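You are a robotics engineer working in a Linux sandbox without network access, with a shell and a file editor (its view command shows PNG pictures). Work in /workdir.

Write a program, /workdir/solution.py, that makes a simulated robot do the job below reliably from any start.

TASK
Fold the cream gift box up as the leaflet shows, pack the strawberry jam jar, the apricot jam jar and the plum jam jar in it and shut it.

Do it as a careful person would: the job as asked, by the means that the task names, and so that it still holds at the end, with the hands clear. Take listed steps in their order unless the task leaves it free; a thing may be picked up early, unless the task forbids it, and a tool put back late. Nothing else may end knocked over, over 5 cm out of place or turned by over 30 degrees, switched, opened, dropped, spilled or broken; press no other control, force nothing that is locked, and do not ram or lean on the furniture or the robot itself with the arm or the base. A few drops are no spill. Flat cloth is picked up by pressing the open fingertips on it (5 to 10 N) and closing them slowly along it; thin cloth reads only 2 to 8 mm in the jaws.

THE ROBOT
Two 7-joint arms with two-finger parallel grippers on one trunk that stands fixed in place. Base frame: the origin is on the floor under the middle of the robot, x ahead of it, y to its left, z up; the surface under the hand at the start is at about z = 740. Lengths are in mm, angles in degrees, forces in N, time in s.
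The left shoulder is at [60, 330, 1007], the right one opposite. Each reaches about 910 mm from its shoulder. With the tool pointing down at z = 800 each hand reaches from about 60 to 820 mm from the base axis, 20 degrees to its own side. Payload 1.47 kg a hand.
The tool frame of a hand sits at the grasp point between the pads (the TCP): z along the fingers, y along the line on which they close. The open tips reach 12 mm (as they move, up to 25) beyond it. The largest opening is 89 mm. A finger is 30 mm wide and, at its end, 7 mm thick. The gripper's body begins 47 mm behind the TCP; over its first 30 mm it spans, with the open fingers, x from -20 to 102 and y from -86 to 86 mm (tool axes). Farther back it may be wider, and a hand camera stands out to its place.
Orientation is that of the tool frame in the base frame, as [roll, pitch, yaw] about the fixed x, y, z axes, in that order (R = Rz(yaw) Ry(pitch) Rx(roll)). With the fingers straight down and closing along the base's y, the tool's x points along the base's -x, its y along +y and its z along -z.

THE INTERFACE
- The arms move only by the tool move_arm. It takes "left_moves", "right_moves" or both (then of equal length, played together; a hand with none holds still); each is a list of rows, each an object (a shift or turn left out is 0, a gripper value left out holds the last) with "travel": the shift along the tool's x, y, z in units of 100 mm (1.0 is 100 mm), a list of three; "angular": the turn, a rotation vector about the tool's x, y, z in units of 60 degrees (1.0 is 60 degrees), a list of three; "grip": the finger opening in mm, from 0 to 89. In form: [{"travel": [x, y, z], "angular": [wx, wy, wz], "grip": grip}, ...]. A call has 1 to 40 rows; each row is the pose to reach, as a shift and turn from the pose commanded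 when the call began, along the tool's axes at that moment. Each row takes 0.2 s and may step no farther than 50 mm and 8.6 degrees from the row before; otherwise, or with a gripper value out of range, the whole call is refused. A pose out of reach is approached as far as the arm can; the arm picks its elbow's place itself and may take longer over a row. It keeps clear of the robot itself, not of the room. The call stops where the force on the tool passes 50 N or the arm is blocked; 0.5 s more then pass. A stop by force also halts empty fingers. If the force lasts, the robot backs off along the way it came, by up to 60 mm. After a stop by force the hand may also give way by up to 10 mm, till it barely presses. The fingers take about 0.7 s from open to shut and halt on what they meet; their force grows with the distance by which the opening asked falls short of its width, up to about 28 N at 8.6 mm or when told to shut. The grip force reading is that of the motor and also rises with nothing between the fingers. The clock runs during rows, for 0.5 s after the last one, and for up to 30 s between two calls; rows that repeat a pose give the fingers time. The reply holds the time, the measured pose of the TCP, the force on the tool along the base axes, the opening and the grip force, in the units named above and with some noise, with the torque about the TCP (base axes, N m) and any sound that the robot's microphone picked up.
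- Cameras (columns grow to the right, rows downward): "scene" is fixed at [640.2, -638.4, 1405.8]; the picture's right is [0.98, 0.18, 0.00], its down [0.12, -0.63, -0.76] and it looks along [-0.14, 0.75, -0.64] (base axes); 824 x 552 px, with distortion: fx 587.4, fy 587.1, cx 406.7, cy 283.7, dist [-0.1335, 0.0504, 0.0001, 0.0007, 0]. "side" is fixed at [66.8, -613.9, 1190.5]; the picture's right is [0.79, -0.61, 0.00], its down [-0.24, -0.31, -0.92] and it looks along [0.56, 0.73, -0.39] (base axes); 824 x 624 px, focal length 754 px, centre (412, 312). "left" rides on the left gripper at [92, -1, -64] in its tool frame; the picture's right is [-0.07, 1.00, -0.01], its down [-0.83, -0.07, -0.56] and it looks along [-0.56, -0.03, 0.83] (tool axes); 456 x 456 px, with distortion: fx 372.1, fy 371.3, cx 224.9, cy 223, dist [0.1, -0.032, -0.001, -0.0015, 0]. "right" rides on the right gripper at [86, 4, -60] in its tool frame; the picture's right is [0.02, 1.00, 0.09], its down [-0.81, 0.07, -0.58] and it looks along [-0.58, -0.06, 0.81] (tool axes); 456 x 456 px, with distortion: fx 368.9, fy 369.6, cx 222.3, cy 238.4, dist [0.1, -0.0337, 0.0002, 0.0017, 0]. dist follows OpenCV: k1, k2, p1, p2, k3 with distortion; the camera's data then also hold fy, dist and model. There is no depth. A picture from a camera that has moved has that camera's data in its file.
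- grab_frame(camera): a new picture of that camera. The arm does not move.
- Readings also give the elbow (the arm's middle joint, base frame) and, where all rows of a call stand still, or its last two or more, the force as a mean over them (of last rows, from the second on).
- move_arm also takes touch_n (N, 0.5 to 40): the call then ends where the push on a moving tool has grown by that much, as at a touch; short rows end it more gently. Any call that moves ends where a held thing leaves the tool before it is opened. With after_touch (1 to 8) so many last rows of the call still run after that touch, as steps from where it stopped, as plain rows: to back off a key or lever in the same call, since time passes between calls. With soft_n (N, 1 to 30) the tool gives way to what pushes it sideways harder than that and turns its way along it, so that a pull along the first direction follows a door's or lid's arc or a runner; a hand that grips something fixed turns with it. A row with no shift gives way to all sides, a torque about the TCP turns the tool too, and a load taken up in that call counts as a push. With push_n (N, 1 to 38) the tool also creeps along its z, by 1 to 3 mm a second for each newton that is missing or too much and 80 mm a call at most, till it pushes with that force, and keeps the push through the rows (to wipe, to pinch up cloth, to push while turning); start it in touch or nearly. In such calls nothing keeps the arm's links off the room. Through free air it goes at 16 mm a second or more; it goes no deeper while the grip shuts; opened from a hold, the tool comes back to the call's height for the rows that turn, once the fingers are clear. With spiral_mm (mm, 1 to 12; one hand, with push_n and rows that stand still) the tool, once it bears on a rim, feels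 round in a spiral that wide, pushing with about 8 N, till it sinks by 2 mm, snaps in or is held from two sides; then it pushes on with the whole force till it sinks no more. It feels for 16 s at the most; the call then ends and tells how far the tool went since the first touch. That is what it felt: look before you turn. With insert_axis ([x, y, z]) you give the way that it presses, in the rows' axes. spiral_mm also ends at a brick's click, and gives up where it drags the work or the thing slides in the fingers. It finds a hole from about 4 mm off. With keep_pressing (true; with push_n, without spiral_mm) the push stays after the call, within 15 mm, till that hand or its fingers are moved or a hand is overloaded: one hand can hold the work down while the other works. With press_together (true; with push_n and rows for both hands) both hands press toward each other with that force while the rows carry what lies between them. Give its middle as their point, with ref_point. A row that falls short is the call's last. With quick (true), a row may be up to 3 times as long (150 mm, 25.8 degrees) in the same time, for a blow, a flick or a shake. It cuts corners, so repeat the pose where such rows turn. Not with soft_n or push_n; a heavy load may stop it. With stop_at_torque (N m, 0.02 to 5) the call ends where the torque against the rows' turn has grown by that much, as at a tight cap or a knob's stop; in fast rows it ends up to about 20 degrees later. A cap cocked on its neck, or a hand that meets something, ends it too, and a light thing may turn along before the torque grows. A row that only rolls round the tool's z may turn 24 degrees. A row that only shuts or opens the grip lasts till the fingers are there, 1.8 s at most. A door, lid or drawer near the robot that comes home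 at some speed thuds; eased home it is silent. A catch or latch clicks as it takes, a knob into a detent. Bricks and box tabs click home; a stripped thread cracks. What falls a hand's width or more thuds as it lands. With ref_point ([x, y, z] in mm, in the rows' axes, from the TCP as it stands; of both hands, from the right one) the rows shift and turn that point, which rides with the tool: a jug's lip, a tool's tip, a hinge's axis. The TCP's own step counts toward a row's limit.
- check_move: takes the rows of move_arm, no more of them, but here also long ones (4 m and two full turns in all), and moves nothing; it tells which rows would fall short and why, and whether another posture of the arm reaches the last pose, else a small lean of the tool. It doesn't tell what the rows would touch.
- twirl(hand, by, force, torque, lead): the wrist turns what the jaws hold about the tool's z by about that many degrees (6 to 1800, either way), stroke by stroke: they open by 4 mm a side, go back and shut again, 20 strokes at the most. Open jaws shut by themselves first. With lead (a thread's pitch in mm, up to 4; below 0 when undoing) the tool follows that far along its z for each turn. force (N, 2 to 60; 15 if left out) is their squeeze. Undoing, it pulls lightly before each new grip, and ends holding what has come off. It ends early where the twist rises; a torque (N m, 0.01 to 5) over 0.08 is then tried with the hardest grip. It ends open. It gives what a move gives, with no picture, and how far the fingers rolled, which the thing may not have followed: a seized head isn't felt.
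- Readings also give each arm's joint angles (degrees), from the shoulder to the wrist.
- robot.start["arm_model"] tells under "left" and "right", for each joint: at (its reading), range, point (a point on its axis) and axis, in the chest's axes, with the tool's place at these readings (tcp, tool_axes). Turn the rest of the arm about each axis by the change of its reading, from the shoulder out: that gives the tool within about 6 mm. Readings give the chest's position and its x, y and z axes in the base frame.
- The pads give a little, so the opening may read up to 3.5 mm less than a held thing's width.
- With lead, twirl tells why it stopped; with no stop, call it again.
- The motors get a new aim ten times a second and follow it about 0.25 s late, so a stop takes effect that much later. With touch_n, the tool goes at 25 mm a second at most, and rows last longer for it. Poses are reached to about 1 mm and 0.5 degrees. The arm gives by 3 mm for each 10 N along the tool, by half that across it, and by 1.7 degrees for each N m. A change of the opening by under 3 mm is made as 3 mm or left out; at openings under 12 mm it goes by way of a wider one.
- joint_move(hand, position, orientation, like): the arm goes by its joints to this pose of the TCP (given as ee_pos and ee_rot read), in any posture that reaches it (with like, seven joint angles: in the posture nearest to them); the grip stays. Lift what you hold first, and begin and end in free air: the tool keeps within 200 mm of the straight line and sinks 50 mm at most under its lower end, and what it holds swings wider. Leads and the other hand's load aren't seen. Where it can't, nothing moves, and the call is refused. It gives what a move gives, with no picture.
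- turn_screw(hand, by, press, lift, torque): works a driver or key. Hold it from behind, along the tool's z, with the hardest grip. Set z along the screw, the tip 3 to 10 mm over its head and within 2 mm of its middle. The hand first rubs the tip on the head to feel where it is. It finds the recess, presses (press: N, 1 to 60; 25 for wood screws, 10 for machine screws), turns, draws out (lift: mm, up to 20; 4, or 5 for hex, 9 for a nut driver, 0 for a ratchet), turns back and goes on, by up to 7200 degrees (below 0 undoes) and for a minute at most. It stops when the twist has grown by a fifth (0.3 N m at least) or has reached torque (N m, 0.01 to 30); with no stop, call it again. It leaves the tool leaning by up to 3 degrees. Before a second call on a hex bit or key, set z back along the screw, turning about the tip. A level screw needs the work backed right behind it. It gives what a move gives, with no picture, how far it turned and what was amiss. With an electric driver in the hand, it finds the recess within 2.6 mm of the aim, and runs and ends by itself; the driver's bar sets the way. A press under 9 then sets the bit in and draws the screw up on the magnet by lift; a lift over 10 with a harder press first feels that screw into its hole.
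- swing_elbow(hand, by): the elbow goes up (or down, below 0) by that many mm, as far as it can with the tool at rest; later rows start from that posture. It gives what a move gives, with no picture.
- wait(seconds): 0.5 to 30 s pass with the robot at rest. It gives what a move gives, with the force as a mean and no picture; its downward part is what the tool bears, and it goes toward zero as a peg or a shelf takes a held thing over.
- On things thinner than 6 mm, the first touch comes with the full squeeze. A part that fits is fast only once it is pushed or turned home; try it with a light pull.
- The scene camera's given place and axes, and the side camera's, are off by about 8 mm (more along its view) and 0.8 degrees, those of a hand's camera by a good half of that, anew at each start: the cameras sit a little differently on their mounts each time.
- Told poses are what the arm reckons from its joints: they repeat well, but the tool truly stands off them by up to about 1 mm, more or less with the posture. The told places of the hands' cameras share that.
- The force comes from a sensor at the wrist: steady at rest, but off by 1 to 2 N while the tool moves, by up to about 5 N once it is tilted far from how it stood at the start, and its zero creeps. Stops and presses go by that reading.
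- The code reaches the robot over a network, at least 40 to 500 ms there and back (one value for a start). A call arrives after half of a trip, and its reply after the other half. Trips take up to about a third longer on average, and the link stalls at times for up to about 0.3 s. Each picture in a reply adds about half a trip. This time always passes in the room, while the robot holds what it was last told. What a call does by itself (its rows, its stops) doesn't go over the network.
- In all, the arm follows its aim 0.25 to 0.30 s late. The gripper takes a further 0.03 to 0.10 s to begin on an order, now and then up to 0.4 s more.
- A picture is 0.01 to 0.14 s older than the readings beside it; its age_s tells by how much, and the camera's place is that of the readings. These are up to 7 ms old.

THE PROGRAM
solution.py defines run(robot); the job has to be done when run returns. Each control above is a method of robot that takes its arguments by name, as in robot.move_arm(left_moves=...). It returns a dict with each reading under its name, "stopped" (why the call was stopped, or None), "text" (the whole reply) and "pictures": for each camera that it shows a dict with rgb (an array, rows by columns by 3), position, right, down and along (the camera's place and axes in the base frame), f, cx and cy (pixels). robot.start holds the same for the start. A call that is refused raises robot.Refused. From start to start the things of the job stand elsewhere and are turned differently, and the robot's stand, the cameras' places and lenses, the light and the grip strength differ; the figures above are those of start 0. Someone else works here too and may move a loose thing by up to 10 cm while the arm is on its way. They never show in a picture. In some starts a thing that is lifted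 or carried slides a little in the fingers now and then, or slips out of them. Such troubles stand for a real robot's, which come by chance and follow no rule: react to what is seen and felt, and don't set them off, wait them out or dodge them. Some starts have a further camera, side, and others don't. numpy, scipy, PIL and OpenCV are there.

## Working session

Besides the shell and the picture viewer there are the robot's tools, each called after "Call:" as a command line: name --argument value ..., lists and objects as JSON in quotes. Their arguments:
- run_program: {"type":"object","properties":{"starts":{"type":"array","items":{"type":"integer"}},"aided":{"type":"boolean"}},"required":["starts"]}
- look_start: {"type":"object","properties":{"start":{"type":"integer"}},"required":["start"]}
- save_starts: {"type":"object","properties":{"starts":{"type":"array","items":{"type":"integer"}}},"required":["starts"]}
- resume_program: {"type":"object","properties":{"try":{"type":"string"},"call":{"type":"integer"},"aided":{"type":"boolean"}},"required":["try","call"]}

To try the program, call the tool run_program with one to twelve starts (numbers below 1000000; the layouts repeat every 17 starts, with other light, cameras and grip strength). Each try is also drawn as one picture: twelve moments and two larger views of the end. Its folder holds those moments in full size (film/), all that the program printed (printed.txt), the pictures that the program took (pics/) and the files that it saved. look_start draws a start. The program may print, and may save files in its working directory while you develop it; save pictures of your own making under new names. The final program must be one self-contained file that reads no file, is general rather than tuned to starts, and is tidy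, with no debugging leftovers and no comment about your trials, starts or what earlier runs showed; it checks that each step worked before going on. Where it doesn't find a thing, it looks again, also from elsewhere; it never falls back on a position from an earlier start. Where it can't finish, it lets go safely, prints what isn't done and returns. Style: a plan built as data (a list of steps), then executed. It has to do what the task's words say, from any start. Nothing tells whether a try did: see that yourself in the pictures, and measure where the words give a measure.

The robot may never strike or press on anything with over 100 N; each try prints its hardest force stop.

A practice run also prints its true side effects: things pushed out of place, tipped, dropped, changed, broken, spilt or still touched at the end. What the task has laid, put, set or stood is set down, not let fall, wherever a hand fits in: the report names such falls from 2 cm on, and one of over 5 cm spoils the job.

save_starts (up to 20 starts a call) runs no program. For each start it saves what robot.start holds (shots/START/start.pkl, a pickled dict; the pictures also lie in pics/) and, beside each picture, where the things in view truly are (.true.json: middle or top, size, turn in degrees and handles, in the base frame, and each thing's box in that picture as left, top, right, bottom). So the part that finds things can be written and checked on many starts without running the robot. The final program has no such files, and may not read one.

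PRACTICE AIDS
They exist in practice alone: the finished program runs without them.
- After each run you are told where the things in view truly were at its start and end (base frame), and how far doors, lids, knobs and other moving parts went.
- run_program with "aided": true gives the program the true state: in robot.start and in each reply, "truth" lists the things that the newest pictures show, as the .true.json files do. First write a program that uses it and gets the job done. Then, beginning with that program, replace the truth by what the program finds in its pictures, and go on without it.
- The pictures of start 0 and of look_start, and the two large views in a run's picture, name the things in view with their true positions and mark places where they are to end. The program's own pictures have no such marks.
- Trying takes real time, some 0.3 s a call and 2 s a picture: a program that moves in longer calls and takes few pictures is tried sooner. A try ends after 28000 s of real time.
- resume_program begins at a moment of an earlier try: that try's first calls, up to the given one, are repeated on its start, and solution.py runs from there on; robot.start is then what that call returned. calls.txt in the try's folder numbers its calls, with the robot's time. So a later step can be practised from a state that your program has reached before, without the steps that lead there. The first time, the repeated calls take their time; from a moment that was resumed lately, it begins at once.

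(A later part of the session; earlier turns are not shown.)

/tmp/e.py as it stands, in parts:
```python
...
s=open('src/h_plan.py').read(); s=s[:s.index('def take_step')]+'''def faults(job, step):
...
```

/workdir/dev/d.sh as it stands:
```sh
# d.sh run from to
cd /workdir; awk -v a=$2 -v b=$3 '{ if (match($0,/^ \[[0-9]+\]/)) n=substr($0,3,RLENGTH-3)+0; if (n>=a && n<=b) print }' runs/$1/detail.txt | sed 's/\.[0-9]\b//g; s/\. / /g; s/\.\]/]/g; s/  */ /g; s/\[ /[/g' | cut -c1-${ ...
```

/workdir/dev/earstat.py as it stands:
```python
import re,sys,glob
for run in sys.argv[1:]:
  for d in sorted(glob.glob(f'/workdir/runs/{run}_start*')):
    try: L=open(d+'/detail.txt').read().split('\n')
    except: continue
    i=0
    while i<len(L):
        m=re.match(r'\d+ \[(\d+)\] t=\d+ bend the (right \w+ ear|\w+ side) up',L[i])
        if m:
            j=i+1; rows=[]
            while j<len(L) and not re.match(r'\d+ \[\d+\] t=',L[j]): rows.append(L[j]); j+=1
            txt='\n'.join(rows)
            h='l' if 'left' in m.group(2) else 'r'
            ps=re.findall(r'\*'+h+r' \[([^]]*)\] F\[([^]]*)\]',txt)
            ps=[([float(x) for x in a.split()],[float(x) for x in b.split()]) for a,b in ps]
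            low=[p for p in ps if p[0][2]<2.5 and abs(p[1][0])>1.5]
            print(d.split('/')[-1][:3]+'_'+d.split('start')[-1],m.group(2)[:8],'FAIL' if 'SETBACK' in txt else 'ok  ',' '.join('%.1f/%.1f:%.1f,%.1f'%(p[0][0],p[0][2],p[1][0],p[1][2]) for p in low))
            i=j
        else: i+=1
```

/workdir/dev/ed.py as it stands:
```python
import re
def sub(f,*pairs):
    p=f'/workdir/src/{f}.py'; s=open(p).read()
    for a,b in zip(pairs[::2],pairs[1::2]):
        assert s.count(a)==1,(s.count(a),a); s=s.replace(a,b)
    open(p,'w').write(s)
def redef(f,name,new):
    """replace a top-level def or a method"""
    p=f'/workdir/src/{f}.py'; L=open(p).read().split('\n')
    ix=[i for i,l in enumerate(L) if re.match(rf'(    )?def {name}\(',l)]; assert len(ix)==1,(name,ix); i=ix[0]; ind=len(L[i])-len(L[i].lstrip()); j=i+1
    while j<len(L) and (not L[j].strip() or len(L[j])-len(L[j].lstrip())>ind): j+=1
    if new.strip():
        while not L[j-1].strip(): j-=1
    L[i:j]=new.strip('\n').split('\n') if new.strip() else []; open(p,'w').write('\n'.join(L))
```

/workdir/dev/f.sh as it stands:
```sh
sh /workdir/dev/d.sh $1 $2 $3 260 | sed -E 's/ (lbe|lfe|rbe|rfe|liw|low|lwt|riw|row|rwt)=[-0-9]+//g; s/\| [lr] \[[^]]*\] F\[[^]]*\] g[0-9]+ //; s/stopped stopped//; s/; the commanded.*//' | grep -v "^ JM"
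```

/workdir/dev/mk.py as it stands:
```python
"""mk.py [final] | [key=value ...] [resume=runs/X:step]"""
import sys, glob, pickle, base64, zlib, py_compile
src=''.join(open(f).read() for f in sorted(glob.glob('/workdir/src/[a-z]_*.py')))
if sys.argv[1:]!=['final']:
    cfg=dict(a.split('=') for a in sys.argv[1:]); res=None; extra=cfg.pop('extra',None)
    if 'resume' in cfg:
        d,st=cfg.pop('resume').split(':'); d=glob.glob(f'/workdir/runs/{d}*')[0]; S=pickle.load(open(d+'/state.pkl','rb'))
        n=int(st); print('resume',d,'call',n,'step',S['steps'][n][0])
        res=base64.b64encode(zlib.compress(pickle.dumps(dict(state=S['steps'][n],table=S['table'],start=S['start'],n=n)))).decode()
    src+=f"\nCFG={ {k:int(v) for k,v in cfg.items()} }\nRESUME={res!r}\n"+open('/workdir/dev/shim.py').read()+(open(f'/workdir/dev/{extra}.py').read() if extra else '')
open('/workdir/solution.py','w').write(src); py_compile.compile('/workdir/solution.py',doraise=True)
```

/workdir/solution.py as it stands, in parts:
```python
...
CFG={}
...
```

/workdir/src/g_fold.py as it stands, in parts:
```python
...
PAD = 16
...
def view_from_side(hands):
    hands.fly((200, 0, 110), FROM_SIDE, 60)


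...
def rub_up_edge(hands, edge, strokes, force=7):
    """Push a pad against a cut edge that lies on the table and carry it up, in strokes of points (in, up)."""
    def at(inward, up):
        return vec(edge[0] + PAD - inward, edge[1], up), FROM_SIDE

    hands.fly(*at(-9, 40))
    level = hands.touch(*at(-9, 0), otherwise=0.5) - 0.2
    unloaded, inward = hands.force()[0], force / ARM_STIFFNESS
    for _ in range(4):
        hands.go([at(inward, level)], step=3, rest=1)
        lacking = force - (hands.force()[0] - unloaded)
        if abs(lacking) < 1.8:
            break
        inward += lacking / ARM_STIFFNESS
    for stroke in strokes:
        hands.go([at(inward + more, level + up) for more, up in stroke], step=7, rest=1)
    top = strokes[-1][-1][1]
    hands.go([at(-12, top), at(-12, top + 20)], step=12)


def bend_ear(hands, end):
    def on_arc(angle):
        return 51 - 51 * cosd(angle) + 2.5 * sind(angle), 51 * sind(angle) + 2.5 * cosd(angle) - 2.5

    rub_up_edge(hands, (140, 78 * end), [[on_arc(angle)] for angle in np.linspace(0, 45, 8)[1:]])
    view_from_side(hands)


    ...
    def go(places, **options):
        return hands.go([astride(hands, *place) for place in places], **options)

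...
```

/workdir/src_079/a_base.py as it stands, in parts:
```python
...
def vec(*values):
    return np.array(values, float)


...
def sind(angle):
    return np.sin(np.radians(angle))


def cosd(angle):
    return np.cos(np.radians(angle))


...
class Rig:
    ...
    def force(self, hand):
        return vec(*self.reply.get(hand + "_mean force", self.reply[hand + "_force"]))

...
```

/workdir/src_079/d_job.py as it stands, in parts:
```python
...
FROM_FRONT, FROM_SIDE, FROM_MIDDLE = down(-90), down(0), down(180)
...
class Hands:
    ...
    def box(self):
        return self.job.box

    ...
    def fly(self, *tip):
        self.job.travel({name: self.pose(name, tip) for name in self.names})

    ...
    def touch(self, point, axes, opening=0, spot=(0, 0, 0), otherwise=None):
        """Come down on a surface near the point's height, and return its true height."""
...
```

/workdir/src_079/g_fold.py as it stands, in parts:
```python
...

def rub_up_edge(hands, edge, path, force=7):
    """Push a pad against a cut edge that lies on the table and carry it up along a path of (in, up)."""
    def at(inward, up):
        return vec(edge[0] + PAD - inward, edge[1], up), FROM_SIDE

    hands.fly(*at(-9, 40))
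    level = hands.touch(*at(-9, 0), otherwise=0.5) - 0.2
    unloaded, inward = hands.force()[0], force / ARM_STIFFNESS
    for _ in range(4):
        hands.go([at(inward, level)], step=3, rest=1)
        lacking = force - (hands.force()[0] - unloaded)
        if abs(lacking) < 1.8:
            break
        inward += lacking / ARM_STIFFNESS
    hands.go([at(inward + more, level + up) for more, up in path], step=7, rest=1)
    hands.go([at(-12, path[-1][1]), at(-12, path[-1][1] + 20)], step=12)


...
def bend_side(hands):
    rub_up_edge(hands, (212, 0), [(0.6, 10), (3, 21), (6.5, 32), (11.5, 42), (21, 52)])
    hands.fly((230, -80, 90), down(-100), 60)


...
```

Call:
resume_program --try "runs/079_start31" --call 171 --aided true

```text
start 31: the program ran to its end; ended at 299 s after 29 calls; force stops 0; side effects: jam box is still touched; picture: runs/088_start31/film.png
truly, at the start (base frame, mm): cream gift box middle [606.0, -123.0, 739.0], turned -99.0 degrees; strawberry jam jar middle [602.0, 316.0, 755.0], turned -27.0 degrees; cream gift box inside top [609.0, -124.0, 740.0], turned -99.0 degrees; apricot jam jar middle [742.0, 116.0, 755.0], turned 26.0 degrees; plum jam jar middle [545.0, 191.0, 755.0], turned 169.0 degrees; cream gift box right front ear middle [504.0, -223.0, 739.0], turned to -0.0 degrees (shut 90.0, open 0.0); cream gift box front wall middle [521.0, -109.0, 739.0], turned to 0.0 degrees (shut 90.0, open 0.0); cream gift box right outer wall middle [586.0, -244.0, 739.0], turned to 0.2 degrees (shut 90.0, open 0.0); cream gift box right wall top middle [580.0, -276.0, 739.0], turned to 0.0 degrees (shut 90.0, open 0.0); cream gift box right inner wall middle [575.0, -307.0, 739.0], turned to 0.0 degrees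 (shut 90.0, open 0.0); cream gift box left front ear middle [541.0, 4.0, 739.0], turned to 0.0 degrees (shut 90.0, open 0.0); mixer handle middle [483.0, -421.0, 754.0], turned -6.0 degrees; cream gift box left inner wall middle [636.0, 61.0, 739.0], turned to 0.0 degrees (shut 90.0, open 0.0); cream gift box left wall top middle [631.0, 30.0, 739.0], turned to 0.0 degrees (shut 90.0, open 0.0); cream gift box right back ear middle [670.0, -250.0, 739.0], turned to -0.0 degrees (shut 90.0, open 0.0); cream gift box left outer wall middle [625.0, -2.0, 739.0], turned to -0.0 degrees (shut 90.0, open 0.0)
truly, at the end (base frame, mm): cream gift box middle [513.0, 3.0, 739.0], turned -99.0 degrees; strawberry jam jar middle [622.0, 345.0, 755.0], turned -24.0 degrees; cream gift box inside top [517.0, 3.0, 740.0], turned -99.0 degrees; apricot jam jar middle [747.0, 152.0, 755.0], turned 29.0 degrees; plum jam jar middle [495.0, 353.0, 755.0], turned -156.0 degrees; cream gift box left outer wall middle [532.0, 124.0, 739.0], turned to 0.0 degrees (shut 90.0, open 0.0); cream gift box front wall middle [429.0, 17.0, 739.0], turned to 0.0 degrees (shut 90.0, open 0.0); cream gift box back wall middle [598.0, -10.0, 739.0], turned to 0.0 degrees (shut 90.0, open 0.0); cream gift box left front ear middle [448.0, 130.0, 739.0], turned to 0.0 degrees (shut 90.0, open 0.0); cream gift box left back ear middle [614.0, 103.0, 739.0], turned to 0.0 degrees (shut 90.0, open 0.0); cream gift box left wall top middle [538.0, 156.0, 739.0], turned to 0.0 degrees (shut 90.0, open 0.0); cream gift box left inner wall middle [543.0, 188.0, 739.0], turned to -0.0 degrees (shut 90.0, open 0.0); cream gift box right outer wall middle [494.0, -118.0, 739.0], turned to 0.0 degrees (shut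 90.0, open 0.0); cream gift box lid middle [680.0, -23.0, 739.0], turned to -0.0 degrees (shut 90.0, open 0.0); cream gift box right front ear middle [412.0, -97.0, 739.0], turned to 0.0 degrees (shut 90.0, open 0.0); cream gift box right back ear middle [578.0, -123.0, 739.0], turned to -0.0 degrees (shut 90.0, open 0.0)
truly, parts that move: cream gift box right front ear turns from 90 (shut) to 0 (open) degrees: -0 at the start, -0 to -0 on the way, 0 at the end; cream gift box front wall turns from 90 (shut) to 0 (open) degrees: 0 at the start, 0 to 0 on the way, 0 at the end; cream gift box right outer wall turns from 90 (shut) to 0 (open) degrees: 0.2 at the start, 0 to 0.2 on the way, 0 at the end; cream gift box right wall top turns from 90 (shut) to 0 (open) degrees: 0 at the start, 0 to 0.9 on the way, 0.9 at the end; cream gift box right inner wall turns from 90 (shut) to 0 (open) degrees: 0 at the start, 0 to 0 on the way, 0 at the end; cream gift box left front ear turns from 90 (shut) to 0 (open) degrees: 0 at the start, 0 to 0 on the way, 0 at the end; cream gift box left inner wall turns from 90 (shut) to 0 (open) degrees: 0 at the start, 0 to 0 on the way, -0 at the end; cream gift box left wall top turns from 90 (shut) to 0 (open) degrees: 0 at the start, 0 to 0 on the way, 0 at the end
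```

```bash
cd /workdir && for d in runs/087* runs/088*; do cat $d/log.txt | cut -c1-190; sh dev/f.sh $(basename $d) 175 185;  done
```

```text
5 [171] t=264 bend the right back ear up
 loc 916 0.95 err[-0.4 -0.6 -1.5 -0.4] rbe=-0
 loc 1092 0.96 err[-0.4 -1. -1.5 0. ] rbe=0(0)
   SETBACK the right back ear stands at 0 degrees
HALT
 [175] 272 |*r [156 78 0] F[4 -1 1] g0 @513,3,737/-99/0
 [176] 273 |*r [156 78 0] F[6 -0 1] g0 @513,3,737/-99/0
 [177] 275 |*r [155 78 4] F[5 0 0] g0 @513,3,737/-99/0
 [178] 276 |*r [154 78 9] F[6 0 0] g0 @513,3,737/-99/0
 [179] 277 |*r [147 77 16] F[-0 0 0 ] g0 @513,4,737/-98/0
 [180] 278 |*r [145 77 22] F[-0 0 0] g0 @513,4,737/-98/0
 [181] 280 |*r [142 78 26] F[-0 0 -0] g0 @513,4,737/-98/0
 [182] 281 |*r [138 78 31] F[-0 0 0 ] g0 @513,4,737/-98/0
 [183] 282 |*r [134 78 35] F[-0 0 0 ] g0 @513,4,737/-98/0
 [184] 284 |*r [167 78 54] F[-0 0 -0] g0 @513,4,737/-98/0
 [185] 287 |*r [199 -0 109] F[-0 0 -0] g60 @513,3,737/-98/0
5 [171] t=264 bend the right back ear up
 loc 913 0.95 err[-0.6 -0.7 -1.5 -0.1] rbe=-0
 loc 1092 0.96 err[-0.7 -1. -1.5 -0.1] rbe=0(-0)
   SETBACK the right back ear stands at 0 degrees
HALT
 [175] 272 |*r [156 78 0] F[5 -1 3] g0 @513,3,737/-99/0
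 [176] 273 |*r [156 78 4] F[4 0 -0] g0 @513,3,737/-99/0
 [177] 275 |*r [155 78 9] F[4 0 0] g0 @513,3,737/-99/0
 [178] 276 |*r [149 78 16] F[-0 0 0 ] g0 @513,3,737/-99/0
 [179] 277 |*r [146 78 22] F[-0 0 -0] g0 @513,3,737/-99/0
 [180] 278 |*r [144 78 26] F[-0 0 0 ] g0 @513,3,737/-99/0
 [181] 280 |*r [139 78 31] F[-0 0 -0] g0 @513,3,737/-99/0
 [182] 281 |*r [136 78 36 ] F[-0 0 -0] g0 @513,3,737/-99/0
 [183] 283 |*r [168 78 55] F[-0 0 -0] g0 @513,3,737/-99/0
 [184] 285 |*r [199 0 109] F[-0 0 -0] g60 @513,3,737/-99/0
 [185] 286 | r [199 -0 109] F[-0 0 -0] g60 @513,3,737/-99/0
 loc 913 0.95 err[-0 -0 -1 -0]
```

```bash
cd /workdir && cat > dev/x_ear.py <<'EOF'

def rub_up_edge(hands, edge, path, force=CFG.get('force',7)):
    def at(inward, up):
        return vec(edge[0] + PAD - inward, edge[1], up), FROM_SIDE
    def ear(): return hands.job.robot.box()['right back ear']
    hands.fly(*at(-9, 40))
    p = [(0, 0)] + [s[0] for s in path]
    level = hands.touch(*at(-9, 0), otherwise=0.5) - 0.2
    for inward in (3, 5, 7):
        hands.go([at(inward, level)], step=3, rest=1)
    for more, up in p[1:2] + [vec(*p[2]) * (1 - t) + t * vec(*p[3]) for t in (0, .25, .5, .75, 1)] + p[4:5]:
        hands.go([at(inward + more, level + up)], step=7, rest=1)
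    raise SystemExit
EOF
python3 dev/mk.py resume=079_start31:171 extra=x_ear
```

```text
resume /workdir/runs/079_start31 call 171 step 5
```

Call:
resume_program --try "runs/079_start31" --call 171 --aided true

```text
start 31: the program ran to its end; ended at 284 s after 13 calls; force stops 0; side effects: jam box is still touched; jam box right back ear is still touched; picture: runs/089_start31/film.png
truly, at the start (base frame, mm): cream gift box middle [606.0, -123.0, 739.0], turned -99.0 degrees; strawberry jam jar middle [602.0, 316.0, 755.0], turned -27.0 degrees; cream gift box inside top [609.0, -124.0, 740.0], turned -99.0 degrees; apricot jam jar middle [742.0, 116.0, 755.0], turned 26.0 degrees; plum jam jar middle [545.0, 191.0, 755.0], turned 169.0 degrees; cream gift box right front ear middle [504.0, -223.0, 739.0], turned to -0.0 degrees (shut 90.0, open 0.0); cream gift box front wall middle [521.0, -109.0, 739.0], turned to 0.0 degrees (shut 90.0, open 0.0); cream gift box right outer wall middle [586.0, -244.0, 739.0], turned to 0.2 degrees (shut 90.0, open 0.0); cream gift box right wall top middle [580.0, -276.0, 739.0], turned to 0.0 degrees (shut 90.0, open 0.0); cream gift box right inner wall middle [575.0, -307.0, 739.0], turned to 0.0 degrees (shut 90.0, open 0.0); cream gift box left front ear middle [541.0, 4.0, 739.0], turned to 0.0 degrees (shut 90.0, open 0.0); mixer handle middle [483.0, -421.0, 754.0], turned -6.0 degrees; cream gift box left inner wall middle [636.0, 61.0, 739.0], turned to 0.0 degrees (shut 90.0, open 0.0); cream gift box left wall top middle [631.0, 30.0, 739.0], turned to 0.0 degrees (shut 90.0, open 0.0); cream gift box right back ear middle [670.0, -250.0, 739.0], turned to -0.0 degrees (shut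 90.0, open 0.0); cream gift box left outer wall middle [625.0, -2.0, 739.0], turned to -0.0 degrees (shut 90.0, open 0.0)
truly, at the end (base frame, mm): cream gift box middle [514.0, 4.0, 739.0], turned -99.0 degrees; strawberry jam jar middle [622.0, 345.0, 755.0], turned -24.0 degrees; cream gift box inside top [518.0, 3.0, 740.0], turned -99.0 degrees; apricot jam jar middle [747.0, 152.0, 755.0], turned 29.0 degrees; plum jam jar middle [495.0, 353.0, 755.0], turned -156.0 degrees; cream gift box right back ear middle [580.0, -120.0, 749.0], turned to 24.8 degrees (shut 90.0, open 0.0); cream gift box left outer wall middle [532.0, 125.0, 739.0], turned to 0.0 degrees (shut 90.0, open 0.0); cream gift box right wall top middle [490.0, -149.0, 739.0], turned to 0.9 degrees (shut 90.0, open 0.0); cream gift box right outer wall middle [495.0, -117.0, 739.0], turned to 0.0 degrees (shut 90.0, open 0.0); cream gift box right inner wall middle [485.0, -181.0, 739.0], turned to 0.0 degrees (shut 90.0, open 0.0); cream gift box front wall middle [429.0, 17.0, 739.0], turned to 0.0 degrees (shut 90.0, open 0.0); cream gift box back wall middle [598.0, -9.0, 739.0], turned to -0.0 degrees (shut 90.0, open 0.0); cream gift box left front ear middle [448.0, 130.0, 739.0], turned to 0.0 degrees (shut 90.0, open 0.0); cream gift box left back ear middle [614.0, 105.0, 739.0], turned to 0.0 degrees (shut 90.0, open 0.0); cream gift box right lid wing middle [666.0, -124.0, 739.0], turned to 0.0 degrees (shut 90.0, open 0.0); cream gift box left wall top middle [537.0, 157.0, 739.0], turned to 0.0 degrees (shut 90.0, open 0.0)
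truly, parts that move: cream gift box right front ear turns from 90 (shut) to 0 (open) degrees: -0 at the start, -0 to -0 on the way, 0 at the end; cream gift box front wall turns from 90 (shut) to 0 (open) degrees: 0 at the start, 0 to 0 on the way, 0 at the end; cream gift box right outer wall turns from 90 (shut) to 0 (open) degrees: 0.2 at the start, 0 to 0.2 on the way, 0 at the end; cream gift box right wall top turns from 90 (shut) to 0 (open) degrees: 0 at the start, 0 to 0.9 on the way, 0.9 at the end; cream gift box right inner wall turns from 90 (shut) to 0 (open) degrees: 0 at the start, 0 to 0 on the way, 0 at the end; cream gift box left front ear turns from 90 (shut) to 0 (open) degrees: 0 at the start, 0 to 0 on the way, 0 at the end; cream gift box left inner wall turns from 90 (shut) to 0 (open) degrees: 0 at the start, 0 to 0 on the way, 0 at the end; cream gift box left wall top turns from 90 (shut) to 0 (open) degrees: 0 at the start, 0 to 0 on the way, 0 at the end
```

```bash
cd /workdir && d=$(ls -d runs/089*); cat $d/detail.txt | cut -c1-190 | grep -v '!!' | tail -11
```

```text
 [175] 272 | l [35.7 0.5 9.3] F[-0.5 -4.7 26. ] g76.6 |*r [156.1 78. 0.3] F[ 5.2 -1.6 3.4] g0.0 @513,3,737/-99.1/0
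 [176] 273 | l [35.8 0.5 9.3] F[-0.4 -4.6 25.9] g76.6 |*r [155.9 78.3 0.3] F[ 6.2 -0.7 1.9] g0.0 @513,3,737/-99.1/0
 [177] 275 | l [36.1 0.8 9.3] F[-0.2 -4.1 25.7] g76.6 |*r [155.4 79.5 0.3] F[ 8.9 -0.3 3.9] g0.0 @513,4,737/-98.7/0
 [178] 276 | l [36.2 0.9 9.2] F[-0.2 -4.2 25.7] g76.6 |*r [155. 79.9 4.7] F[7.8 1.2 0.1] g0.0 rbe=5 @513,4,737/-98.7/0
 [179] 277 | l [36.1 0.9 9.1] F[ 0.4 -4.1 24.7] g75.9 |*r [154.2 79.9 10.2] F[7.9 1. 0.5] g0.0 rbe=11 @513,4,737/-98.7/0
 [180] 278 | l [36.1 1.2 9. ] F[ 0.4 -4.1 24.8] g75.9 |*r [153.8 80.2 11.8] F[8.2 1.4 0.7] g0.0 rbe=13 @513,4,737/-98.7/0
 [181] 280 | l [36.1 1.3 9. ] F[ 0.3 -4. 24.7] g75.9 |*r [153.4 79.9 13. ] F[8.1 1.1 0.7] g0.0 rbe=14 @514,4,737/-98.7/0
 [182] 281 | l [36.1 1.3 9. ] F[ 0.5 -4. 24.8] g75.9 |*r [152.9 80.3 14.6] F[8.4 0.8 0.8] g0.0 rbe=16 @514,4,737/-98.7/0
 [183] 282 | l [36.1 1.3 9. ] F[ 0.5 -4. 24.7] g75.9 |*r [152.6 80.4 16.4] F[8.4 0.7 1.4] g0.0 rbe=18 @514,4,737/-98.7/0
 [184] 284 | l [36.2 1.3 9. ] F[ 0.7 -4.1 24.7] g75.9 |*r [150.2 80.3 22.5] F[9.2 1. 3. ] g0.0 rbe=25 @514,4,737/-98.7/0
HALT
```

```bash
cd /workdir && cp src_079/g_fold.py src/g_fold.py && python3 - <<'EOF'
import sys; sys.path.insert(0,'/workdir/dev')
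from ed import *
sub('g_fold','def rub_up_edge(hands, edge, path, force=7):','def rub_up_edge(hands, edge, path, force):',
'''    for _ in range(4):
        hands.go([at(inward, level)], step=3, rest=1)
        lacking = force - (hands.force()[0] - unloaded)
        if abs(lacking) < 1.8:''','''    for _ in range(6):
        hands.go([at(inward, level)], step=3, rest=1)
        lacking = force - (hands.force()[0] - unloaded)
        if abs(lacking) < 1.5:''',
'(11.5, 42), (21, 52)])','(11.5, 42), (21, 52)], force=7)')
redef('g_fold','bend_ear','''def bend_ear(hands, end):
    def on_arc(angle):
        return 45 * (1 - cosd(angle)) + 2.5 * sind(angle), 51 * sind(angle) - 2.5 * (1 - cosd(angle))

    rub_up_edge(hands, (140, 78 * end), [on_arc(angle) for angle in np.linspace(0, 45, 8)[1:]], force=10)
    view_from_side(hands)
''')
EOF
python3 dev/mk.py resume=079_start31:171 stop=9 halt=1
```

```text
resume /workdir/runs/079_start31 call 171 step 5
```

Call:
resume_program --try "runs/079_start31" --call 171 --aided true

```text
start 31: the program ran to its end; ended at 348 s after 49 calls; force stops 0; side effects: jam box is still touched; picture: runs/090_start31/film.png
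truly, at the start (base frame, mm): cream gift box middle [606.0, -123.0, 739.0], turned -99.0 degrees; strawberry jam jar middle [602.0, 316.0, 755.0], turned -27.0 degrees; cream gift box inside top [609.0, -124.0, 740.0], turned -99.0 degrees; apricot jam jar middle [742.0, 116.0, 755.0], turned 26.0 degrees; plum jam jar middle [545.0, 191.0, 755.0], turned 169.0 degrees; cream gift box right front ear middle [504.0, -223.0, 739.0], turned to -0.0 degrees (shut 90.0, open 0.0); cream gift box front wall middle [521.0, -109.0, 739.0], turned to 0.0 degrees (shut 90.0, open 0.0); cream gift box right outer wall middle [586.0, -244.0, 739.0], turned to 0.2 degrees (shut 90.0, open 0.0); cream gift box right wall top middle [580.0, -276.0, 739.0], turned to 0.0 degrees (shut 90.0, open 0.0); cream gift box right inner wall middle [575.0, -307.0, 739.0], turned to 0.0 degrees (shut 90.0, open 0.0); cream gift box left front ear middle [541.0, 4.0, 739.0], turned to 0.0 degrees (shut 90.0, open 0.0); mixer handle middle [483.0, -421.0, 754.0], turned -6.0 degrees; cream gift box left inner wall middle [636.0, 61.0, 739.0], turned to 0.0 degrees (shut 90.0, open 0.0); cream gift box left wall top middle [631.0, 30.0, 739.0], turned to 0.0 degrees (shut 90.0, open 0.0); cream gift box right back ear middle [670.0, -250.0, 739.0], turned to -0.0 degrees (shut 90.0, open 0.0); cream gift box left outer wall middle [625.0, -2.0, 739.0], turned to -0.0 degrees (shut 90.0, open 0.0)
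truly, at the end (base frame, mm): cream gift box middle [515.0, 4.0, 739.0], turned -99.0 degrees; strawberry jam jar middle [622.0, 345.0, 755.0], turned -24.0 degrees; cream gift box inside top [519.0, 4.0, 740.0], turned -99.0 degrees; apricot jam jar middle [747.0, 152.0, 755.0], turned 29.0 degrees; plum jam jar middle [495.0, 353.0, 755.0], turned -156.0 degrees; cream gift box left outer wall middle [535.0, 125.0, 739.0], turned to 0.0 degrees (shut 90.0, open 0.0); cream gift box front wall middle [434.0, 18.0, 751.0], turned to 26.3 degrees (shut 90.0, open 0.0); cream gift box back wall middle [596.0, -9.0, 751.0], turned to 26.0 degrees (shut 90.0, open 0.0); cream gift box left front ear middle [453.0, 131.0, 751.0], turned to 0.0 degrees (shut 90.0, open 0.0); cream gift box left back ear middle [614.0, 104.0, 751.0], turned to 0.0 degrees (shut 90.0, open 0.0); cream gift box left wall top middle [540.0, 157.0, 739.0], turned to 0.0 degrees (shut 90.0, open 0.0); cream gift box right inner wall middle [484.0, -180.0, 739.0], turned to 0.0 degrees (shut 90.0, open 0.0); cream gift box right wall top middle [489.0, -148.0, 739.0], turned to 0.8 degrees (shut 90.0, open 0.0); cream gift box left inner wall middle [545.0, 189.0, 739.0], turned to -0.0 degrees (shut 90.0, open 0.0); cream gift box right outer wall middle [495.0, -116.0, 739.0], turned to 0.0 degrees (shut 90.0, open 0.0); cream gift box right front ear middle [420.0, -94.0, 760.0], turned to 23.8 degrees (shut 90.0, open 0.0)
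truly, parts that move: cream gift box right front ear turns from 90 (shut) to 0 (open) degrees: -0 at the start, -0 to 46.5 on the way, 23.8 at the end; cream gift box front wall turns from 90 (shut) to 0 (open) degrees: 0 at the start, 0 to 56.3 on the way, 26.3 at the end; cream gift box right outer wall turns from 90 (shut) to 0 (open) degrees: 0.2 at the start, 0 to 0.2 on the way, 0 at the end; cream gift box right wall top turns from 90 (shut) to 0 (open) degrees: 0 at the start, 0 to 0.9 on the way, 0.8 at the end; cream gift box right inner wall turns from 90 (shut) to 0 (open) degrees: 0 at the start, 0 to 0 on the way, 0 at the end; cream gift box left front ear turns from 90 (shut) to 0 (open) degrees: 0 at the start, 0 to 0 on the way, 0 at the end; cream gift box left inner wall turns from 90 (shut) to 0 (open) degrees: 0 at the start, 0 to 0 on the way, -0 at the end; cream gift box left wall top turns from 90 (shut) to 0 (open) degrees: 0 at the start, 0 to 0 on the way, 0 at the end
```

```bash
cd /workdir && for d in runs/090*; do cat $d/log.txt | cut -c1-190; sh dev/f.sh $(basename $d) 175 180; python3 dev/earstat.py 090;  done; cat src/b_model.py src/c_vision.py
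```

```text
5 [171] t=264 bend the right back ear up
 loc 894 0.94 err[-1. -1.4 -1.5 -0.1] rbe=19(19)
6 [185] t=282 raise the back wall
 loc 785 0.94 err[-0.9 -0.4 -1.5 -0. ] bw=27(27)
7 [196] t=304 bend the right front ear up
 loc 742 0.90 err[-0.2 -1.2 -1.5 -0.1] rfe=20
8 [209] t=324 raise the front wall
 loc 773 0.88 err[-0.7 -0.6 -1.5 -0.5] fw=26(26)
HALT
 [175] 272 |*r [155 78 0] F[6 -0 1] g0 @513,3,737/-99/0
 [176] 273 |*r [155 78 0] F[7 0 1] g0 @513,3,737/-99/0
 [177] 274 |*r [155 79 0] F[8 0 2 ] g0 @513,4,737/-99/0
 [178] 277 |*r [139 79 37] F[8 -1 7] g0 @514,4,737/-98/0
 [179] 279 |*r [167 77 55] F[-0 0 0 ] g0 @514,4,737/-98/0
 [180] 281 |*r [199 0 109] F[-0 0 -0] g60 @514,4,737/-98/0
090_31 right ba ok   155.8/0.3:6.3,1.9 155.8/0.3:7.4,1.8 155.7/0.4:8.1,2.0
090_31 right fr ok   156.0/-0.6:9.6,2.9


# ---------------------------------------------------------------- the box and the jars

CARD = 3.0
HALF_DEPTH = 56.5
SIDE_HINGE = 93.3
WALL_HEIGHT = 58.0
WALL_TOP = 7.0
LID_LENGTH = 109.7
FLAP_LENGTH = 51.0
WING_HINGE = 82.0
JAR_WIDTH = 43.0
JAR_HEIGHT = 40.0
LABEL_SHARE = 0.39

Panel = namedtuple("Panel", "name parent hinge outward outline cuts")


def corner_arc(centre, radius, start, end):
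    return [tuple(centre + radius * heading(a)[:2]) for a in np.linspace(start, end, 5)]


def cut_blank():
    """The flat blank's panels, each with its hinge, outline and anticlockwise cut edges."""
    def mirrored(line, sx, sy):
        return (np.array(line, float) * (sx, sy))[::sx * sy]

    def panel(name, parent, hinge, outward, cuts, sx=1, sy=1, corners=()):
        cuts = [mirrored(line, sx, sy) for line in cuts]
        points = np.vstack(cuts + [mirrored([corner], sx, sy) for corner in corners])
        outline = cv2.convexHull(points.astype(np.float32))[:, 0].astype(float)
        return Panel(name, parent, vec(hinge[0] * sx, hinge[1] * sy, CARD / 2),
                     vec(outward[0] * sx, outward[1] * sy, 0), outline, cuts)

    slot = [(84.2, 17.8), (84.2, 41.6), (88.8, 41.6), (88.8, 17.8), (84.2, 17.8)]
    slots = [mirrored(slot, sx, sy) for sx in (1, -1) for sy in (1, -1)]
    wall = [(90, HALF_DEPTH), (90, 114.3), (-90, 114.3), (-90, HALF_DEPTH)]
    rim = [(90, 114.3), (12, 114.3)]
    flap = [(77.5, 226), *corner_arc((55.5, 254), 22, 0, 90)]
    ear = [(93, 60.2), (138.5, 60.2), (142.1, 64.5), (142.1, 96.2), (118, 110.9), (93, 112)]
    wing = [(88, 118), (98, 122), (109.5, 132), (119.4, 144), (130.8, 163), (130.8, 200.8), (85, 216.5)]
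    panels = [
        panel("base", None, (0, 0), (1, 0), slots, corners=[(x, y) for x in (93, -93) for y in (56.5, -56.5)]),
        panel("front wall", "base", (0, HALF_DEPTH), (0, 1), [rim, mirrored(rim, -1, 1)], sy=-1, corners=wall),
        panel("back wall", "base", (0, HALF_DEPTH), (0, 1), [], corners=wall),
        panel("lid", "back wall", (0, 114.3), (0, 1), [], corners=[(x, y) for x in (82, -82) for y in (114.3, 224)]),
        panel("tuck flap", "lid", (0, 224), (0, 1), [[*flap, *mirrored(flap, -1, 1)]]),
    ]
    for side, sx in SIGN.items():
        outer, top = [(151.3, 57.5), (95, 57.5)], [(158.3, 53.8), (152, 53.8)]
        inner = [[(213.8, 42), (213.8, 50.8), (158.3, 53.8)], [(213.8, 0), (213.8, 17)]]
        panels += [
            panel(f"{side} front ear", "front wall", (90, 0), (1, 0), [ear], sx, -1),
            panel(f"{side} back ear", "back wall", (90, 0), (1, 0), [ear], sx),
            panel(f"{side} outer wall", "base", (SIDE_HINGE, 0), (1, 0), [outer, mirrored(outer, 1, -1)], sx),
            panel(f"{side} wall top", f"{side} outer wall", (151.3, 0), (1, 0), [top, mirrored(top, 1, -1)], sx),
            panel(f"{side} inner wall", f"{side} wall top", (158.3, 0), (1, 0),
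                  inner + [mirrored(line, 1, -1) for line in inner], sx),
            panel(f"{side} lid wing", "lid", (WING_HINGE, 0), (1, 0), [wing], sx),
        ]
    return panels


def sample_cuts(spacing=4):
    """Points along all cut edges: their panel's index, place and outward normal."""
    owners, points, normals = [], [], []
    for index, panel in enumerate(PANELS):
        for line in panel.cuts:
            for a, b in zip(line, line[1:]):
                count = max(1, round(np.linalg.norm(b - a) / spacing))
                for t in (np.arange(count) + 0.5) / count:
                    owners.append(index)
                    points.append(vec(*(a + t * (b - a)), CARD / 2))
                    normals.append(unit(vec(b[1] - a[1], a[0] - b[0], 0)))
    return np.array(owners), np.array(points), np.array(normals)


def sample_faces():
    """Points spread over all panels: their panel's index and place."""
    samples = [(index, *(centre + size * (point - centre)), CARD / 2)
               for index, panel in enumerate(PANELS) for centre in [panel.outline.mean(axis=0)]
               for a, b in zip(panel.outline, np.roll(panel.outline, 1, axis=0)) for size in (1, 0.7, 0.35)
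               for point in np.linspace(a, b, 1 + int(size * np.linalg.norm(b - a) / 10), endpoint=False)]
    return np.array(samples)[:, 0].astype(int), np.array(samples)[:, 1:]


PANELS = cut_blank()
PANEL_INDEX = {panel.name: index for index, panel in enumerate(PANELS)}
CUT_OWNER, CUT_POINT, CUT_NORMAL = sample_cuts()
FACE_OWNER, FACE_POINT = sample_faces()


class Model:
    """A thing with edges, described by named values."""

    def __init__(self, state):
        self.state = state

    def __getitem__(self, name):
        return self.state.get(name, 0.0)

    def changed(self, values):
        return type(self)({**self.state, **values})

    @property
    def origin(self):
        return vec(self["x"], self["y"], self["z"])


class Jar(Model):
    """An upright jar: the middle of its lid ("x", "y", "z") and its "width". Its edge is the lid label's."""

    def cut_edges(self, eye):
        normals = np.array([heading(azimuth) for azimuth in range(0, 360, 10)])
        return self.origin + LABEL_SHARE * self["width"] * normals, normals, np.tile(EZ, (len(normals), 1))

    def hides(self, eye, points):
        return np.zeros(len(points), bool)

    def surface(self):
        return self.origin + [self["width"] / 2 * heading(azimuth) - drop * EZ
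                              for azimuth in range(0, 360, 30) for drop in (0, 15, 30)]


class Box(Model):
    """Where the box is ("x", "y", "z", "yaw") and how far each panel is folded."""

    @property
    def axes(self):
        return rot(EZ, self["yaw"])

    def to_base(self, points):
        return self.origin + np.asarray(points, float) @ self.axes.T

    def from_base(self, points):
        return (points - self.origin) @ self.axes

    def loose_panels(self):
        """The bent panels that the rolled side walls do not hold fast."""
        rolled = [side for side in HANDS if self[f"{side} inner wall"] > 85]
        fast = [f"{side} {part}" for side in rolled
                for part in ("outer wall", "wall top", "inner wall", "front ear", "back ear")]
        fast += ["front wall", "back wall"] * (len(rolled) == 2)
        return [name for name in PANEL_INDEX if name in self.state and name not in fast]

    def placements(self):
        """The turn and shift that take each flat panel to its place in the base frame."""
        turns, shifts = [self.axes], [self.origin]
        for panel in PANELS[1:]:
            parent = PANEL_INDEX[panel.parent]
            fold = rot(vec(panel.outward[1], -panel.outward[0], 0), self[panel.name])
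            turns.append(turns[parent] @ fold)
            shifts.append(shifts[parent] + turns[parent] @ (panel.hinge - fold @ panel.hinge))
        return np.array(turns), np.array(shifts)

    def surface(self):
        turns, shifts = self.placements()
        return np.einsum("nij,nj->ni", turns[FACE_OWNER], FACE_POINT) + shifts[FACE_OWNER]

    def cut_edges(self, eye):
        """Points of the cut edges on the faces turned to the eye, their normals and those of the faces."""
        turns, shifts = self.placements()
        turns = turns[CUT_OWNER]
        points = np.einsum("nij,nj->ni", turns, CUT_POINT) + shifts[CUT_OWNER]
        faces = turns[:, :, 2] * np.sign(np.sum(turns[:, :, 2] * (eye - points), axis=1, keepdims=True))
        return points + faces * CARD / 2, np.einsum("nij,nj->ni", turns, CUT_NORMAL), faces

    def hides(self, eye, points, margin=2):
        """Which of the points lie behind a panel, seen from the eye."""
        hidden = np.zeros(len(points), bool)
        for panel, turn, shift in zip(PANELS, *self.placements()):
            start, ends = (eye - shift) @ turn - CARD / 2 * EZ, (points - shift) @ turn - CARD / 2 * EZ
            behind = ends[:, 2] * np.sign(start[2]) < -1
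            share = start[2] / np.where(behind, start[2] - ends[:, 2], 1)
            crossings = (start + share[:, None] * (ends - start))[:, :2]
            sides = unit(np.roll(panel.outline, -1, axis=0) - panel.outline) @ [[0, -1], [1, 0]]
            hidden |= behind & np.all(crossings @ sides.T - np.sum(sides * panel.outline, axis=1) < margin, axis=1)
        return hidden


# ---------------------------------------------------------------- pictures

ROBOT_FRONT = 170
TABLE_RIM = 12
TINT = np.float32([[1, 1, 0.12], [-1, 0, 0], [0, -1, 0]])
MOUNT_SPREAD = {False: vec(6, 6, 12, 0.7, 0.7, 0.7), True: vec(3, 3, 8, 0.4, 0.4, 0.4)}


def robot_spheres(rig, camera):
    """Spheres that cover what the camera can see of the robot."""
    spheres = []
    for hand in HANDS:
        spheres += list(hand_spheres(rig.pose(hand), [] if hand == camera else HAND_BODY))
        if hand != camera:
            joints = rig.arms[hand].forward(rig.joints(hand))[2]
            links = [(joints[0] - 267 * EZ, joints[0], 70), (joints[0], joints[3], 85),
                     (joints[3], joints[4], 95), (joints[4], joints[6], 65)]
            spheres += [(*point, radius) for a, b, radius in links for point in np.linspace(a, b, 5)]
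    return np.array(spheres)


class View:
    """A picture and its camera, whose mount is corrected by a shift and a turn."""

    def __init__(self, camera, picture, spheres, mount):
        self.camera, self.picture, self.spheres, self.mount = camera, picture, spheres, mount
        self.rgb = np.asarray(picture["rgb"], np.float32)
        self.told_axes = Rotation.from_matrix(
            np.column_stack([picture[key] for key in ("right", "down", "along")])).as_matrix()
        self._slopes = {}

    @property
    def eye(self):
        return self.picture["position"] + self.told_axes @ self.mount[:3]

    def project(self, points, nudge=np.zeros(6)):
        """Pixels of points in the base frame; points out of view fall outside the picture."""
        axes = self.told_axes @ cv2.Rodrigues(np.radians(self.mount[3:] + nudge[3:]))[0]
        eye = self.eye + self.told_axes @ nudge[:3]
        x, y, z = np.moveaxis((points - eye.astype(points.dtype)) @ axes.astype(points.dtype), -1, 0)
        z = np.maximum(z, 1)
        x, y = x / z, y / z
        k1, k2, p1, p2, k3 = map(float, self.picture.get("dist", [0] * 5))
        r = np.minimum(x * x + y * y, 1.2)
        u = x * k + 2 * p1 * x * y + p2 * (r + 2 * x * x)
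        v = y * k + p1 * (r + 2 * y * y) + 2 * p2 * x * y
        f = float(self.picture["f"])
        return np.stack([f * u + self.picture["cx"], float(self.picture.get("fy", f)) * v + self.picture["cy"]], -1)

    def shows(self, points):
        """Which points are in the picture and not behind the robot."""
        pixels = self.project(points)
        seen = np.all((pixels > 3) & (pixels < vec(*self.rgb.shape[1::-1]) - 4), axis=-1)
        rays = points - self.eye
        lengths = np.sum(rays * rays, axis=-1)
        for *centre, radius in self.spheres:
            centre = centre - self.eye
            along = rays @ centre
            share = np.clip(along / lengths, 0, 1)
            seen &= centre @ centre - 2 * share * along + share * share * lengths > radius * radius
        return seen

    def slopes(self, blur):
        """The gradient of the picture's paleness; with blur, its strength is evened out first."""
        if blur not in self._slopes:
            paleness = self.rgb @ np.float32([0, 0.3, 0.7]) + 12
            slope = np.dstack(np.gradient(cv2.GaussianBlur(paleness, (0, 0), 0.7 + blur / 6))[::-1])
            slope /= cv2.GaussianBlur(paleness, (0, 0), 8)[..., None]
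            if blur:
                slope = cv2.GaussianBlur(slope / (np.linalg.norm(slope, axis=2, keepdims=True) + 0.04), (0, 0), blur)
            self._slopes[blur] = slope
        return self._slopes[blur]


def sample(image, pixels):
    """The image's values at pixels, for an array of pixels of two or three dimensions."""
    grid = np.asarray(pixels, np.float32).reshape(-1, *pixels.shape[-2:])
    values = cv2.remap(image, grid, None, cv2.INTER_LINEAR)
    return values.reshape(pixels.shape[:-1] + image.shape[2:])


Outline = namedtuple("Outline", "index points pixels normals signed")


def visible_outline(model, view, whole=False):
    """The cut edges that a view shows. Those that are signed must be darker on the outside."""
    points, normals, faces = model.cut_edges(view.eye)
    sight, tangents = unit(view.eye - points), np.cross(normals, faces)
    pixels = view.project(points)
    across = unit((view.project(points + tangents) - pixels) @ [[0, -1], [1, 0]] + 1e-9)
    lying = (points[:, 2] < model["z"] + 2 * CARD) & (faces[:, 2] > 0.9)
    signed = lying | (np.sum(normals * sight, axis=1) > 0.25)
    shown = (np.abs(np.sum(tangents * sight, axis=1)) < 0.9) & (np.sum(faces * sight, axis=1) > 0.15)
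    if not whole:
        shown &= view.shows(points) & ~model.hides(view.eye, points)
    index = np.flatnonzero(shown)
    return Outline(index, points[index], pixels[index], across[index], signed[index])


def edge_response(view, outline, blur, pixels):
    slope = sample(view.slopes(blur), pixels)
    across = -(slope[..., 0] * outline.normals[:, 0] + slope[..., 1] * outline.normals[:, 1])
    along = slope[..., 0] * outline.normals[:, 1] - slope[..., 1] * outline.normals[:, 0]
    return np.where(outline.signed, across, np.abs(across)) - 0.5 * np.abs(along)


def match_edges(view, outline, window):
    """For each point, how many pixels outward the likeliest edge lies, and how clear it is (0 to 1)."""
    offsets = np.arange(-window - 0.5, window + 0.6, 0.5)
    response = edge_response(view, outline, 0, outline.pixels + offsets[:, None, None] * outline.normals)
    response = ndimage.gaussian_filter1d(response, 1, axis=0, mode="nearest")
    before, here, after = response[:-2], response[1:-1], response[2:]
    peaks = np.where((here >= before) & (here > after), np.maximum(here, 0), 0)
    best = np.argmax(peaks / (1 + (offsets[1:-1, None] / window) ** 2), axis=0), np.arange(peaks.shape[1])
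    fraction = (after - before)[best] / (2 * np.maximum((2 * here - before - after)[best], 1e-9))
    return offsets[1:-1][best[0]] + 0.5 * np.clip(fraction, -1, 1), np.clip(peaks[best] / 0.03 - 0.3, 0, 1)


def search_place(model, views, reach, turn, step):
    """The place and yaw within reach of the model's at which its outline matches best."""
    offsets = np.arange(-(reach // step), reach // step + 1) * step
    shifts = np.float32([(x, y, 0) for x in offsets for y in offsets])
    blur, best = round(0.6 * step), (-np.inf, model)
    for yaw in model["yaw"] + np.linspace(-turn, turn, 2 * round(2.4 * turn / step) + 1):
        turned, scores = model.changed({"yaw": yaw}), np.zeros(len(shifts))
        for view in views:
            outline = visible_outline(turned, view, whole=reach > 150)
            outline = Outline(*(field[::max(1, round(step / 2.5))] for field in outline))
            if len(outline.index):
                pixels = view.project(outline.points.astype(np.float32) + shifts[:, None])
                scores += edge_response(view, outline, blur, pixels).sum(axis=1)
        if scores.max() > best[0]:
            x, y, _ = model.origin + shifts[scores.argmax()]
            best = scores.max(), turned.changed({"x": x, "y": y})
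    return best[1]


def outline_support(model, view):
    """How well a view bears the outline out. Edges that are a little off or of the wrong sign count in part."""
    outline = visible_outline(model, view)
    if not len(outline.index):
        return 0
    slack = np.clip(view.picture["f"] / np.linalg.norm(outline.points - view.eye, axis=1), 1, 3)
    near = outline.pixels + np.outer((-1, 0, 1), slack)[..., None] * outline.normals
    loose = edge_response(view, outline._replace(signed=False), 1, near).max(axis=0)
    return np.sum(loose + 0.5 * edge_response(view, outline, 1, outline.pixels) - 0.3)


def search_fold(box, views, panel, angles):
    """The box with one panel at that of the angles at which it matches best. What hangs on it may have sprung back."""
    def score(folded):
        return sum(outline_support(folded, view) for view in views) - min(3, abs(folded[panel] - box[panel]) / 8)

    options = [{panel: angle} for angle in angles]
    if panel == "lid":
        options += [{panel: angle, "tuck flap": flap} for angle in angles[angles < 66] for flap in (0, 44, 51, 58, 65)]
    for side in HANDS:
        if panel == f"{side} outer wall" and box[f"{side} inner wall"] > 85:
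            options += [{panel: angle, f"{side} wall top": 44, f"{side} inner wall": 65} for angle in range(44, 61, 2)]
    return max(map(box.changed, options), key=score)


def fit(model, views, spreads, cameras=(), windows=(8, 5, 3, 2, 2)):
    """Fit the model's values named in spreads, and the mounts of the cameras, to the edges in the views."""
    names, start = list(spreads), model
    mounts = {view.camera: view.mount for view in views if view.camera in cameras}
    spread = np.concatenate([list(spreads.values())] + [MOUNT_SPREAD[camera in HANDS] for camera in mounts])
    for window in windows:
        nudged, rows = [model.changed({name: model[name] + 0.1}) for name in names], []
        for view in views:
            outline = visible_outline(model, view)
            if len(outline.index) < 5:
                continue
            moved = [view.project(other.cut_edges(view.eye)[0][outline.index]) for other in nudged]
            moved += [view.project(outline.points, nudge * (camera == view.camera))
                      for camera in mounts for nudge in 0.1 * np.eye(6)]
            slopes = 10 * np.sum((np.array(moved) - outline.pixels) * outline.normals, axis=2)
            rows.append(np.column_stack([*match_edges(view, outline, window), slopes.T]))
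        if not rows:
            break
        rows = np.vstack(rows)
        drift = np.concatenate([[model[name] - start[name] for name in names], *mounts.values()])
        step = robust_step(rows[:, 2:], rows[:, 0], rows[:, 1], window / 3.5, drift, spread)
        model = model.changed({name: model[name] + change for name, change in zip(names, step)})
        for mount, change in zip(mounts.values(), step[len(names):].reshape(-1, 6)):
            mount += change
    return model


def robust_step(slopes, misses, weights, scale, drift, spread):
    """Least squares that discounts outliers and keeps each value near its start."""
    step = np.zeros(len(spread))
    for _ in range(5):
        weighted = slopes.T * weights / (1 + ((misses - slopes @ step) / scale) ** 2) / max(1, scale) ** 2
        step = np.linalg.solve(weighted @ slopes + np.diag(spread ** -2.0), weighted @ misses - drift / spread ** 2)
    return step


def agreement(model, views):
    """How many outline points the views show, and the share of them that lie on an edge."""
    hits = [np.zeros(0)]
    for view in views:
        outline = visible_outline(model, view)
        if len(outline.index):
            offset, clarity = match_edges(view, outline, 2)
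            hits.append(clarity * (np.abs(offset) < 1.5))
    hits = np.concatenate(hits)
    return len(hits), hits.sum() / max(1, len(hits))


def aim_camera(model, views, camera):
    """Turn a camera's mount until the outline falls roughly on the model's edges in its pictures."""
    views = [view for view in views if view.camera == camera]
    shifts = np.float32([(u, v) for u in range(-26, 27, 2) for v in range(-26, 27, 2)])
    scores = -0.02 * np.sum(shifts ** 2, axis=1)
    for view in views:
        outline = visible_outline(model, view)
        if len(outline.index):
            scores += edge_response(view, outline, 3, outline.pixels + shifts[:, None]).sum(axis=1)
    u, v = np.degrees(shifts[scores.argmax()] / views[0].picture["f"])
    views[0].mount[3:5] += v, -u


def level_grid(centre, reach, cell):
    offsets = np.arange(-reach, reach, cell) + cell / 2
    return np.float32(centre + np.stack(np.meshgrid(offsets, offsets, [0], indexing="ij"), -1)[:, :, 0])


def top_view(view, grid, box=None):
    """The picture laid on a level grid of points, and where it shows them."""
    points = grid[2::4, 2::4]
    shown = view.shows(points)
    if box:
        shown &= ~box.hides(view.eye, points.reshape(-1, 3)).reshape(shown.shape)
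    return sample(view.rgb, view.project(grid)), cv2.resize(np.float32(shown), grid.shape[:2]) > 0.9


def ring_score(image, radius):
    """From -1 to 1: how evenly the image falls off outward on a circle about each pixel."""
    slopes = np.array(np.gradient(cv2.GaussianBlur(image, (0, 0), 0.7)))
    slopes /= np.hypot(np.linalg.norm(slopes, axis=0), 0.1)
    offsets = np.mgrid[-12:13, -12:13]
    distance = np.linalg.norm(offsets, axis=0) + 1e-6
    ring = np.exp(-(distance - radius) ** 2)
    kernels = offsets * ring / distance / ring.sum()
    return -sum(cv2.filter2D(slope, -1, kernel) for slope, kernel in zip(slopes, kernels))


def find_jars(views, box, like, reach):
    """Up to three jars like the given one and within reach of it: white lid labels with a coloured dot."""
    cell = 2
    grid = level_grid(like.origin, reach, cell)
    total, weight = np.zeros(grid.shape[:2]), np.full(grid.shape[:2], min(0.15, 0.03 * len(views)))
    for view in views:
        rgb, shown = top_view(view, grid, box)
        whiteness = np.log(rgb[..., 2] + 15) - 0.5 * np.log(rgb[..., 0] + 15)
        radius = LABEL_SHARE * like["width"] / cell
        label = np.max([ring_score(whiteness, size * radius) for size in (0.88, 0.95, 1.02)], axis=0)
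        dot = ndimage.maximum_filter(-ring_score(whiteness, 0.145 * like["width"] / cell), 7)
        trust, slack = (1, 3) if view.camera in HANDS else (0.4, 7)
        score, shown = np.minimum(label, dot + 0.15), ndimage.minimum_filter(shown, 11)
        total += trust * shown * (0.15 * score + 0.85 * ndimage.maximum_filter(score, slack))
        weight += trust * shown
    scores, jars = total / weight, []
    while len(jars) < 3 and scores.max() > 0.55:
        x, y, _ = centre = grid.reshape(-1, 3)[scores.argmax()]
        jars.append(like.changed({"x": float(x), "y": float(y)}))
        scores[np.linalg.norm(grid - centre, axis=2) < 35] = 0
    return jars


class Table:
    """The bare part of the table's top, found by its colour beside the flat blank, and its front edge."""

    CELL, REACH = 5, 800

    def __init__(self, views, box, jars):
        self.grid = grid = level_grid(box.origin, self.REACH, self.CELL)
        covered = box.hides(box.origin + 1e5 * EZ, grid.reshape(-1, 3), margin=8).reshape(grid.shape[:2])
        beside = ndimage.binary_dilation(covered, iterations=6) & ~covered
        wood = self._like_colour(views, beside) & ~covered
        for jar in jars:
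            covered |= np.linalg.norm((grid - jar.origin)[..., :2], axis=2) < 45
        wood = ndimage.binary_opening(wood, iterations=2)
        parts, _ = ndimage.label(ndimage.binary_closing(wood | covered, iterations=1))
        bare = ndimage.binary_fill_holes(parts == parts[len(grid) // 2, len(grid) // 2])
        self.normal, self.edge = self._front_edge(grid[bare & wood])
        free = (bare | (self.depth(grid) < 25)) & (grid[..., 0] > ROBOT_FRONT)
        self.room = self.CELL * ndimage.distance_transform_edt(ndimage.binary_closing(free, iterations=6))

    def _like_colour(self, views, reference):
        votes = np.zeros(reference.shape)
        for camera in {view.camera for view in views}:
            tops = [top_view(view, self.grid) for view in views if view.camera == camera]
            tints = [np.log(cv2.GaussianBlur(rgb, (0, 0), 0.7) + 5) @ TINT for rgb, _ in tops]
            samples = np.vstack([tint[shown & reference] for tint, (_, shown) in zip(tints, tops)])
            if len(samples) > 100:
                for tint, (_, shown) in zip(tints, tops):
                    alike = np.linalg.norm(tint - np.median(samples, axis=0), axis=2) < 0.17
                    votes += shown * (alike - 0.45)
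        return votes > 0

    @staticmethod
    def _front_edge(cells):
        """The line that faces the robot and at which the cells begin most abruptly."""
        lines = []
        for azimuth in range(-70, 71):
            before = np.cumsum(np.histogram(cells @ heading(azimuth), 1000, (0, 1000))[0])
            rise = before[40:] - 3 * before[20:-20] + 2 * before[:-40]
            lines.append((rise.max(), azimuth, rise.argmax() + 20))
        _, azimuth, distance = max(lines)
        return heading(azimuth), distance - TABLE_RIM

    def depth(self, points):
        """How far points lie behind the front edge."""
        return points @ self.normal - self.edge

    def clearance(self, points):
        """How far points lie from anything that stands on or by the table."""
        cells = np.round((points - self.grid[0, 0])[..., :2] / self.CELL).astype(int).clip(0, len(self.grid) - 1)
        return self.room[cells[..., 0], cells[..., 1]]
```

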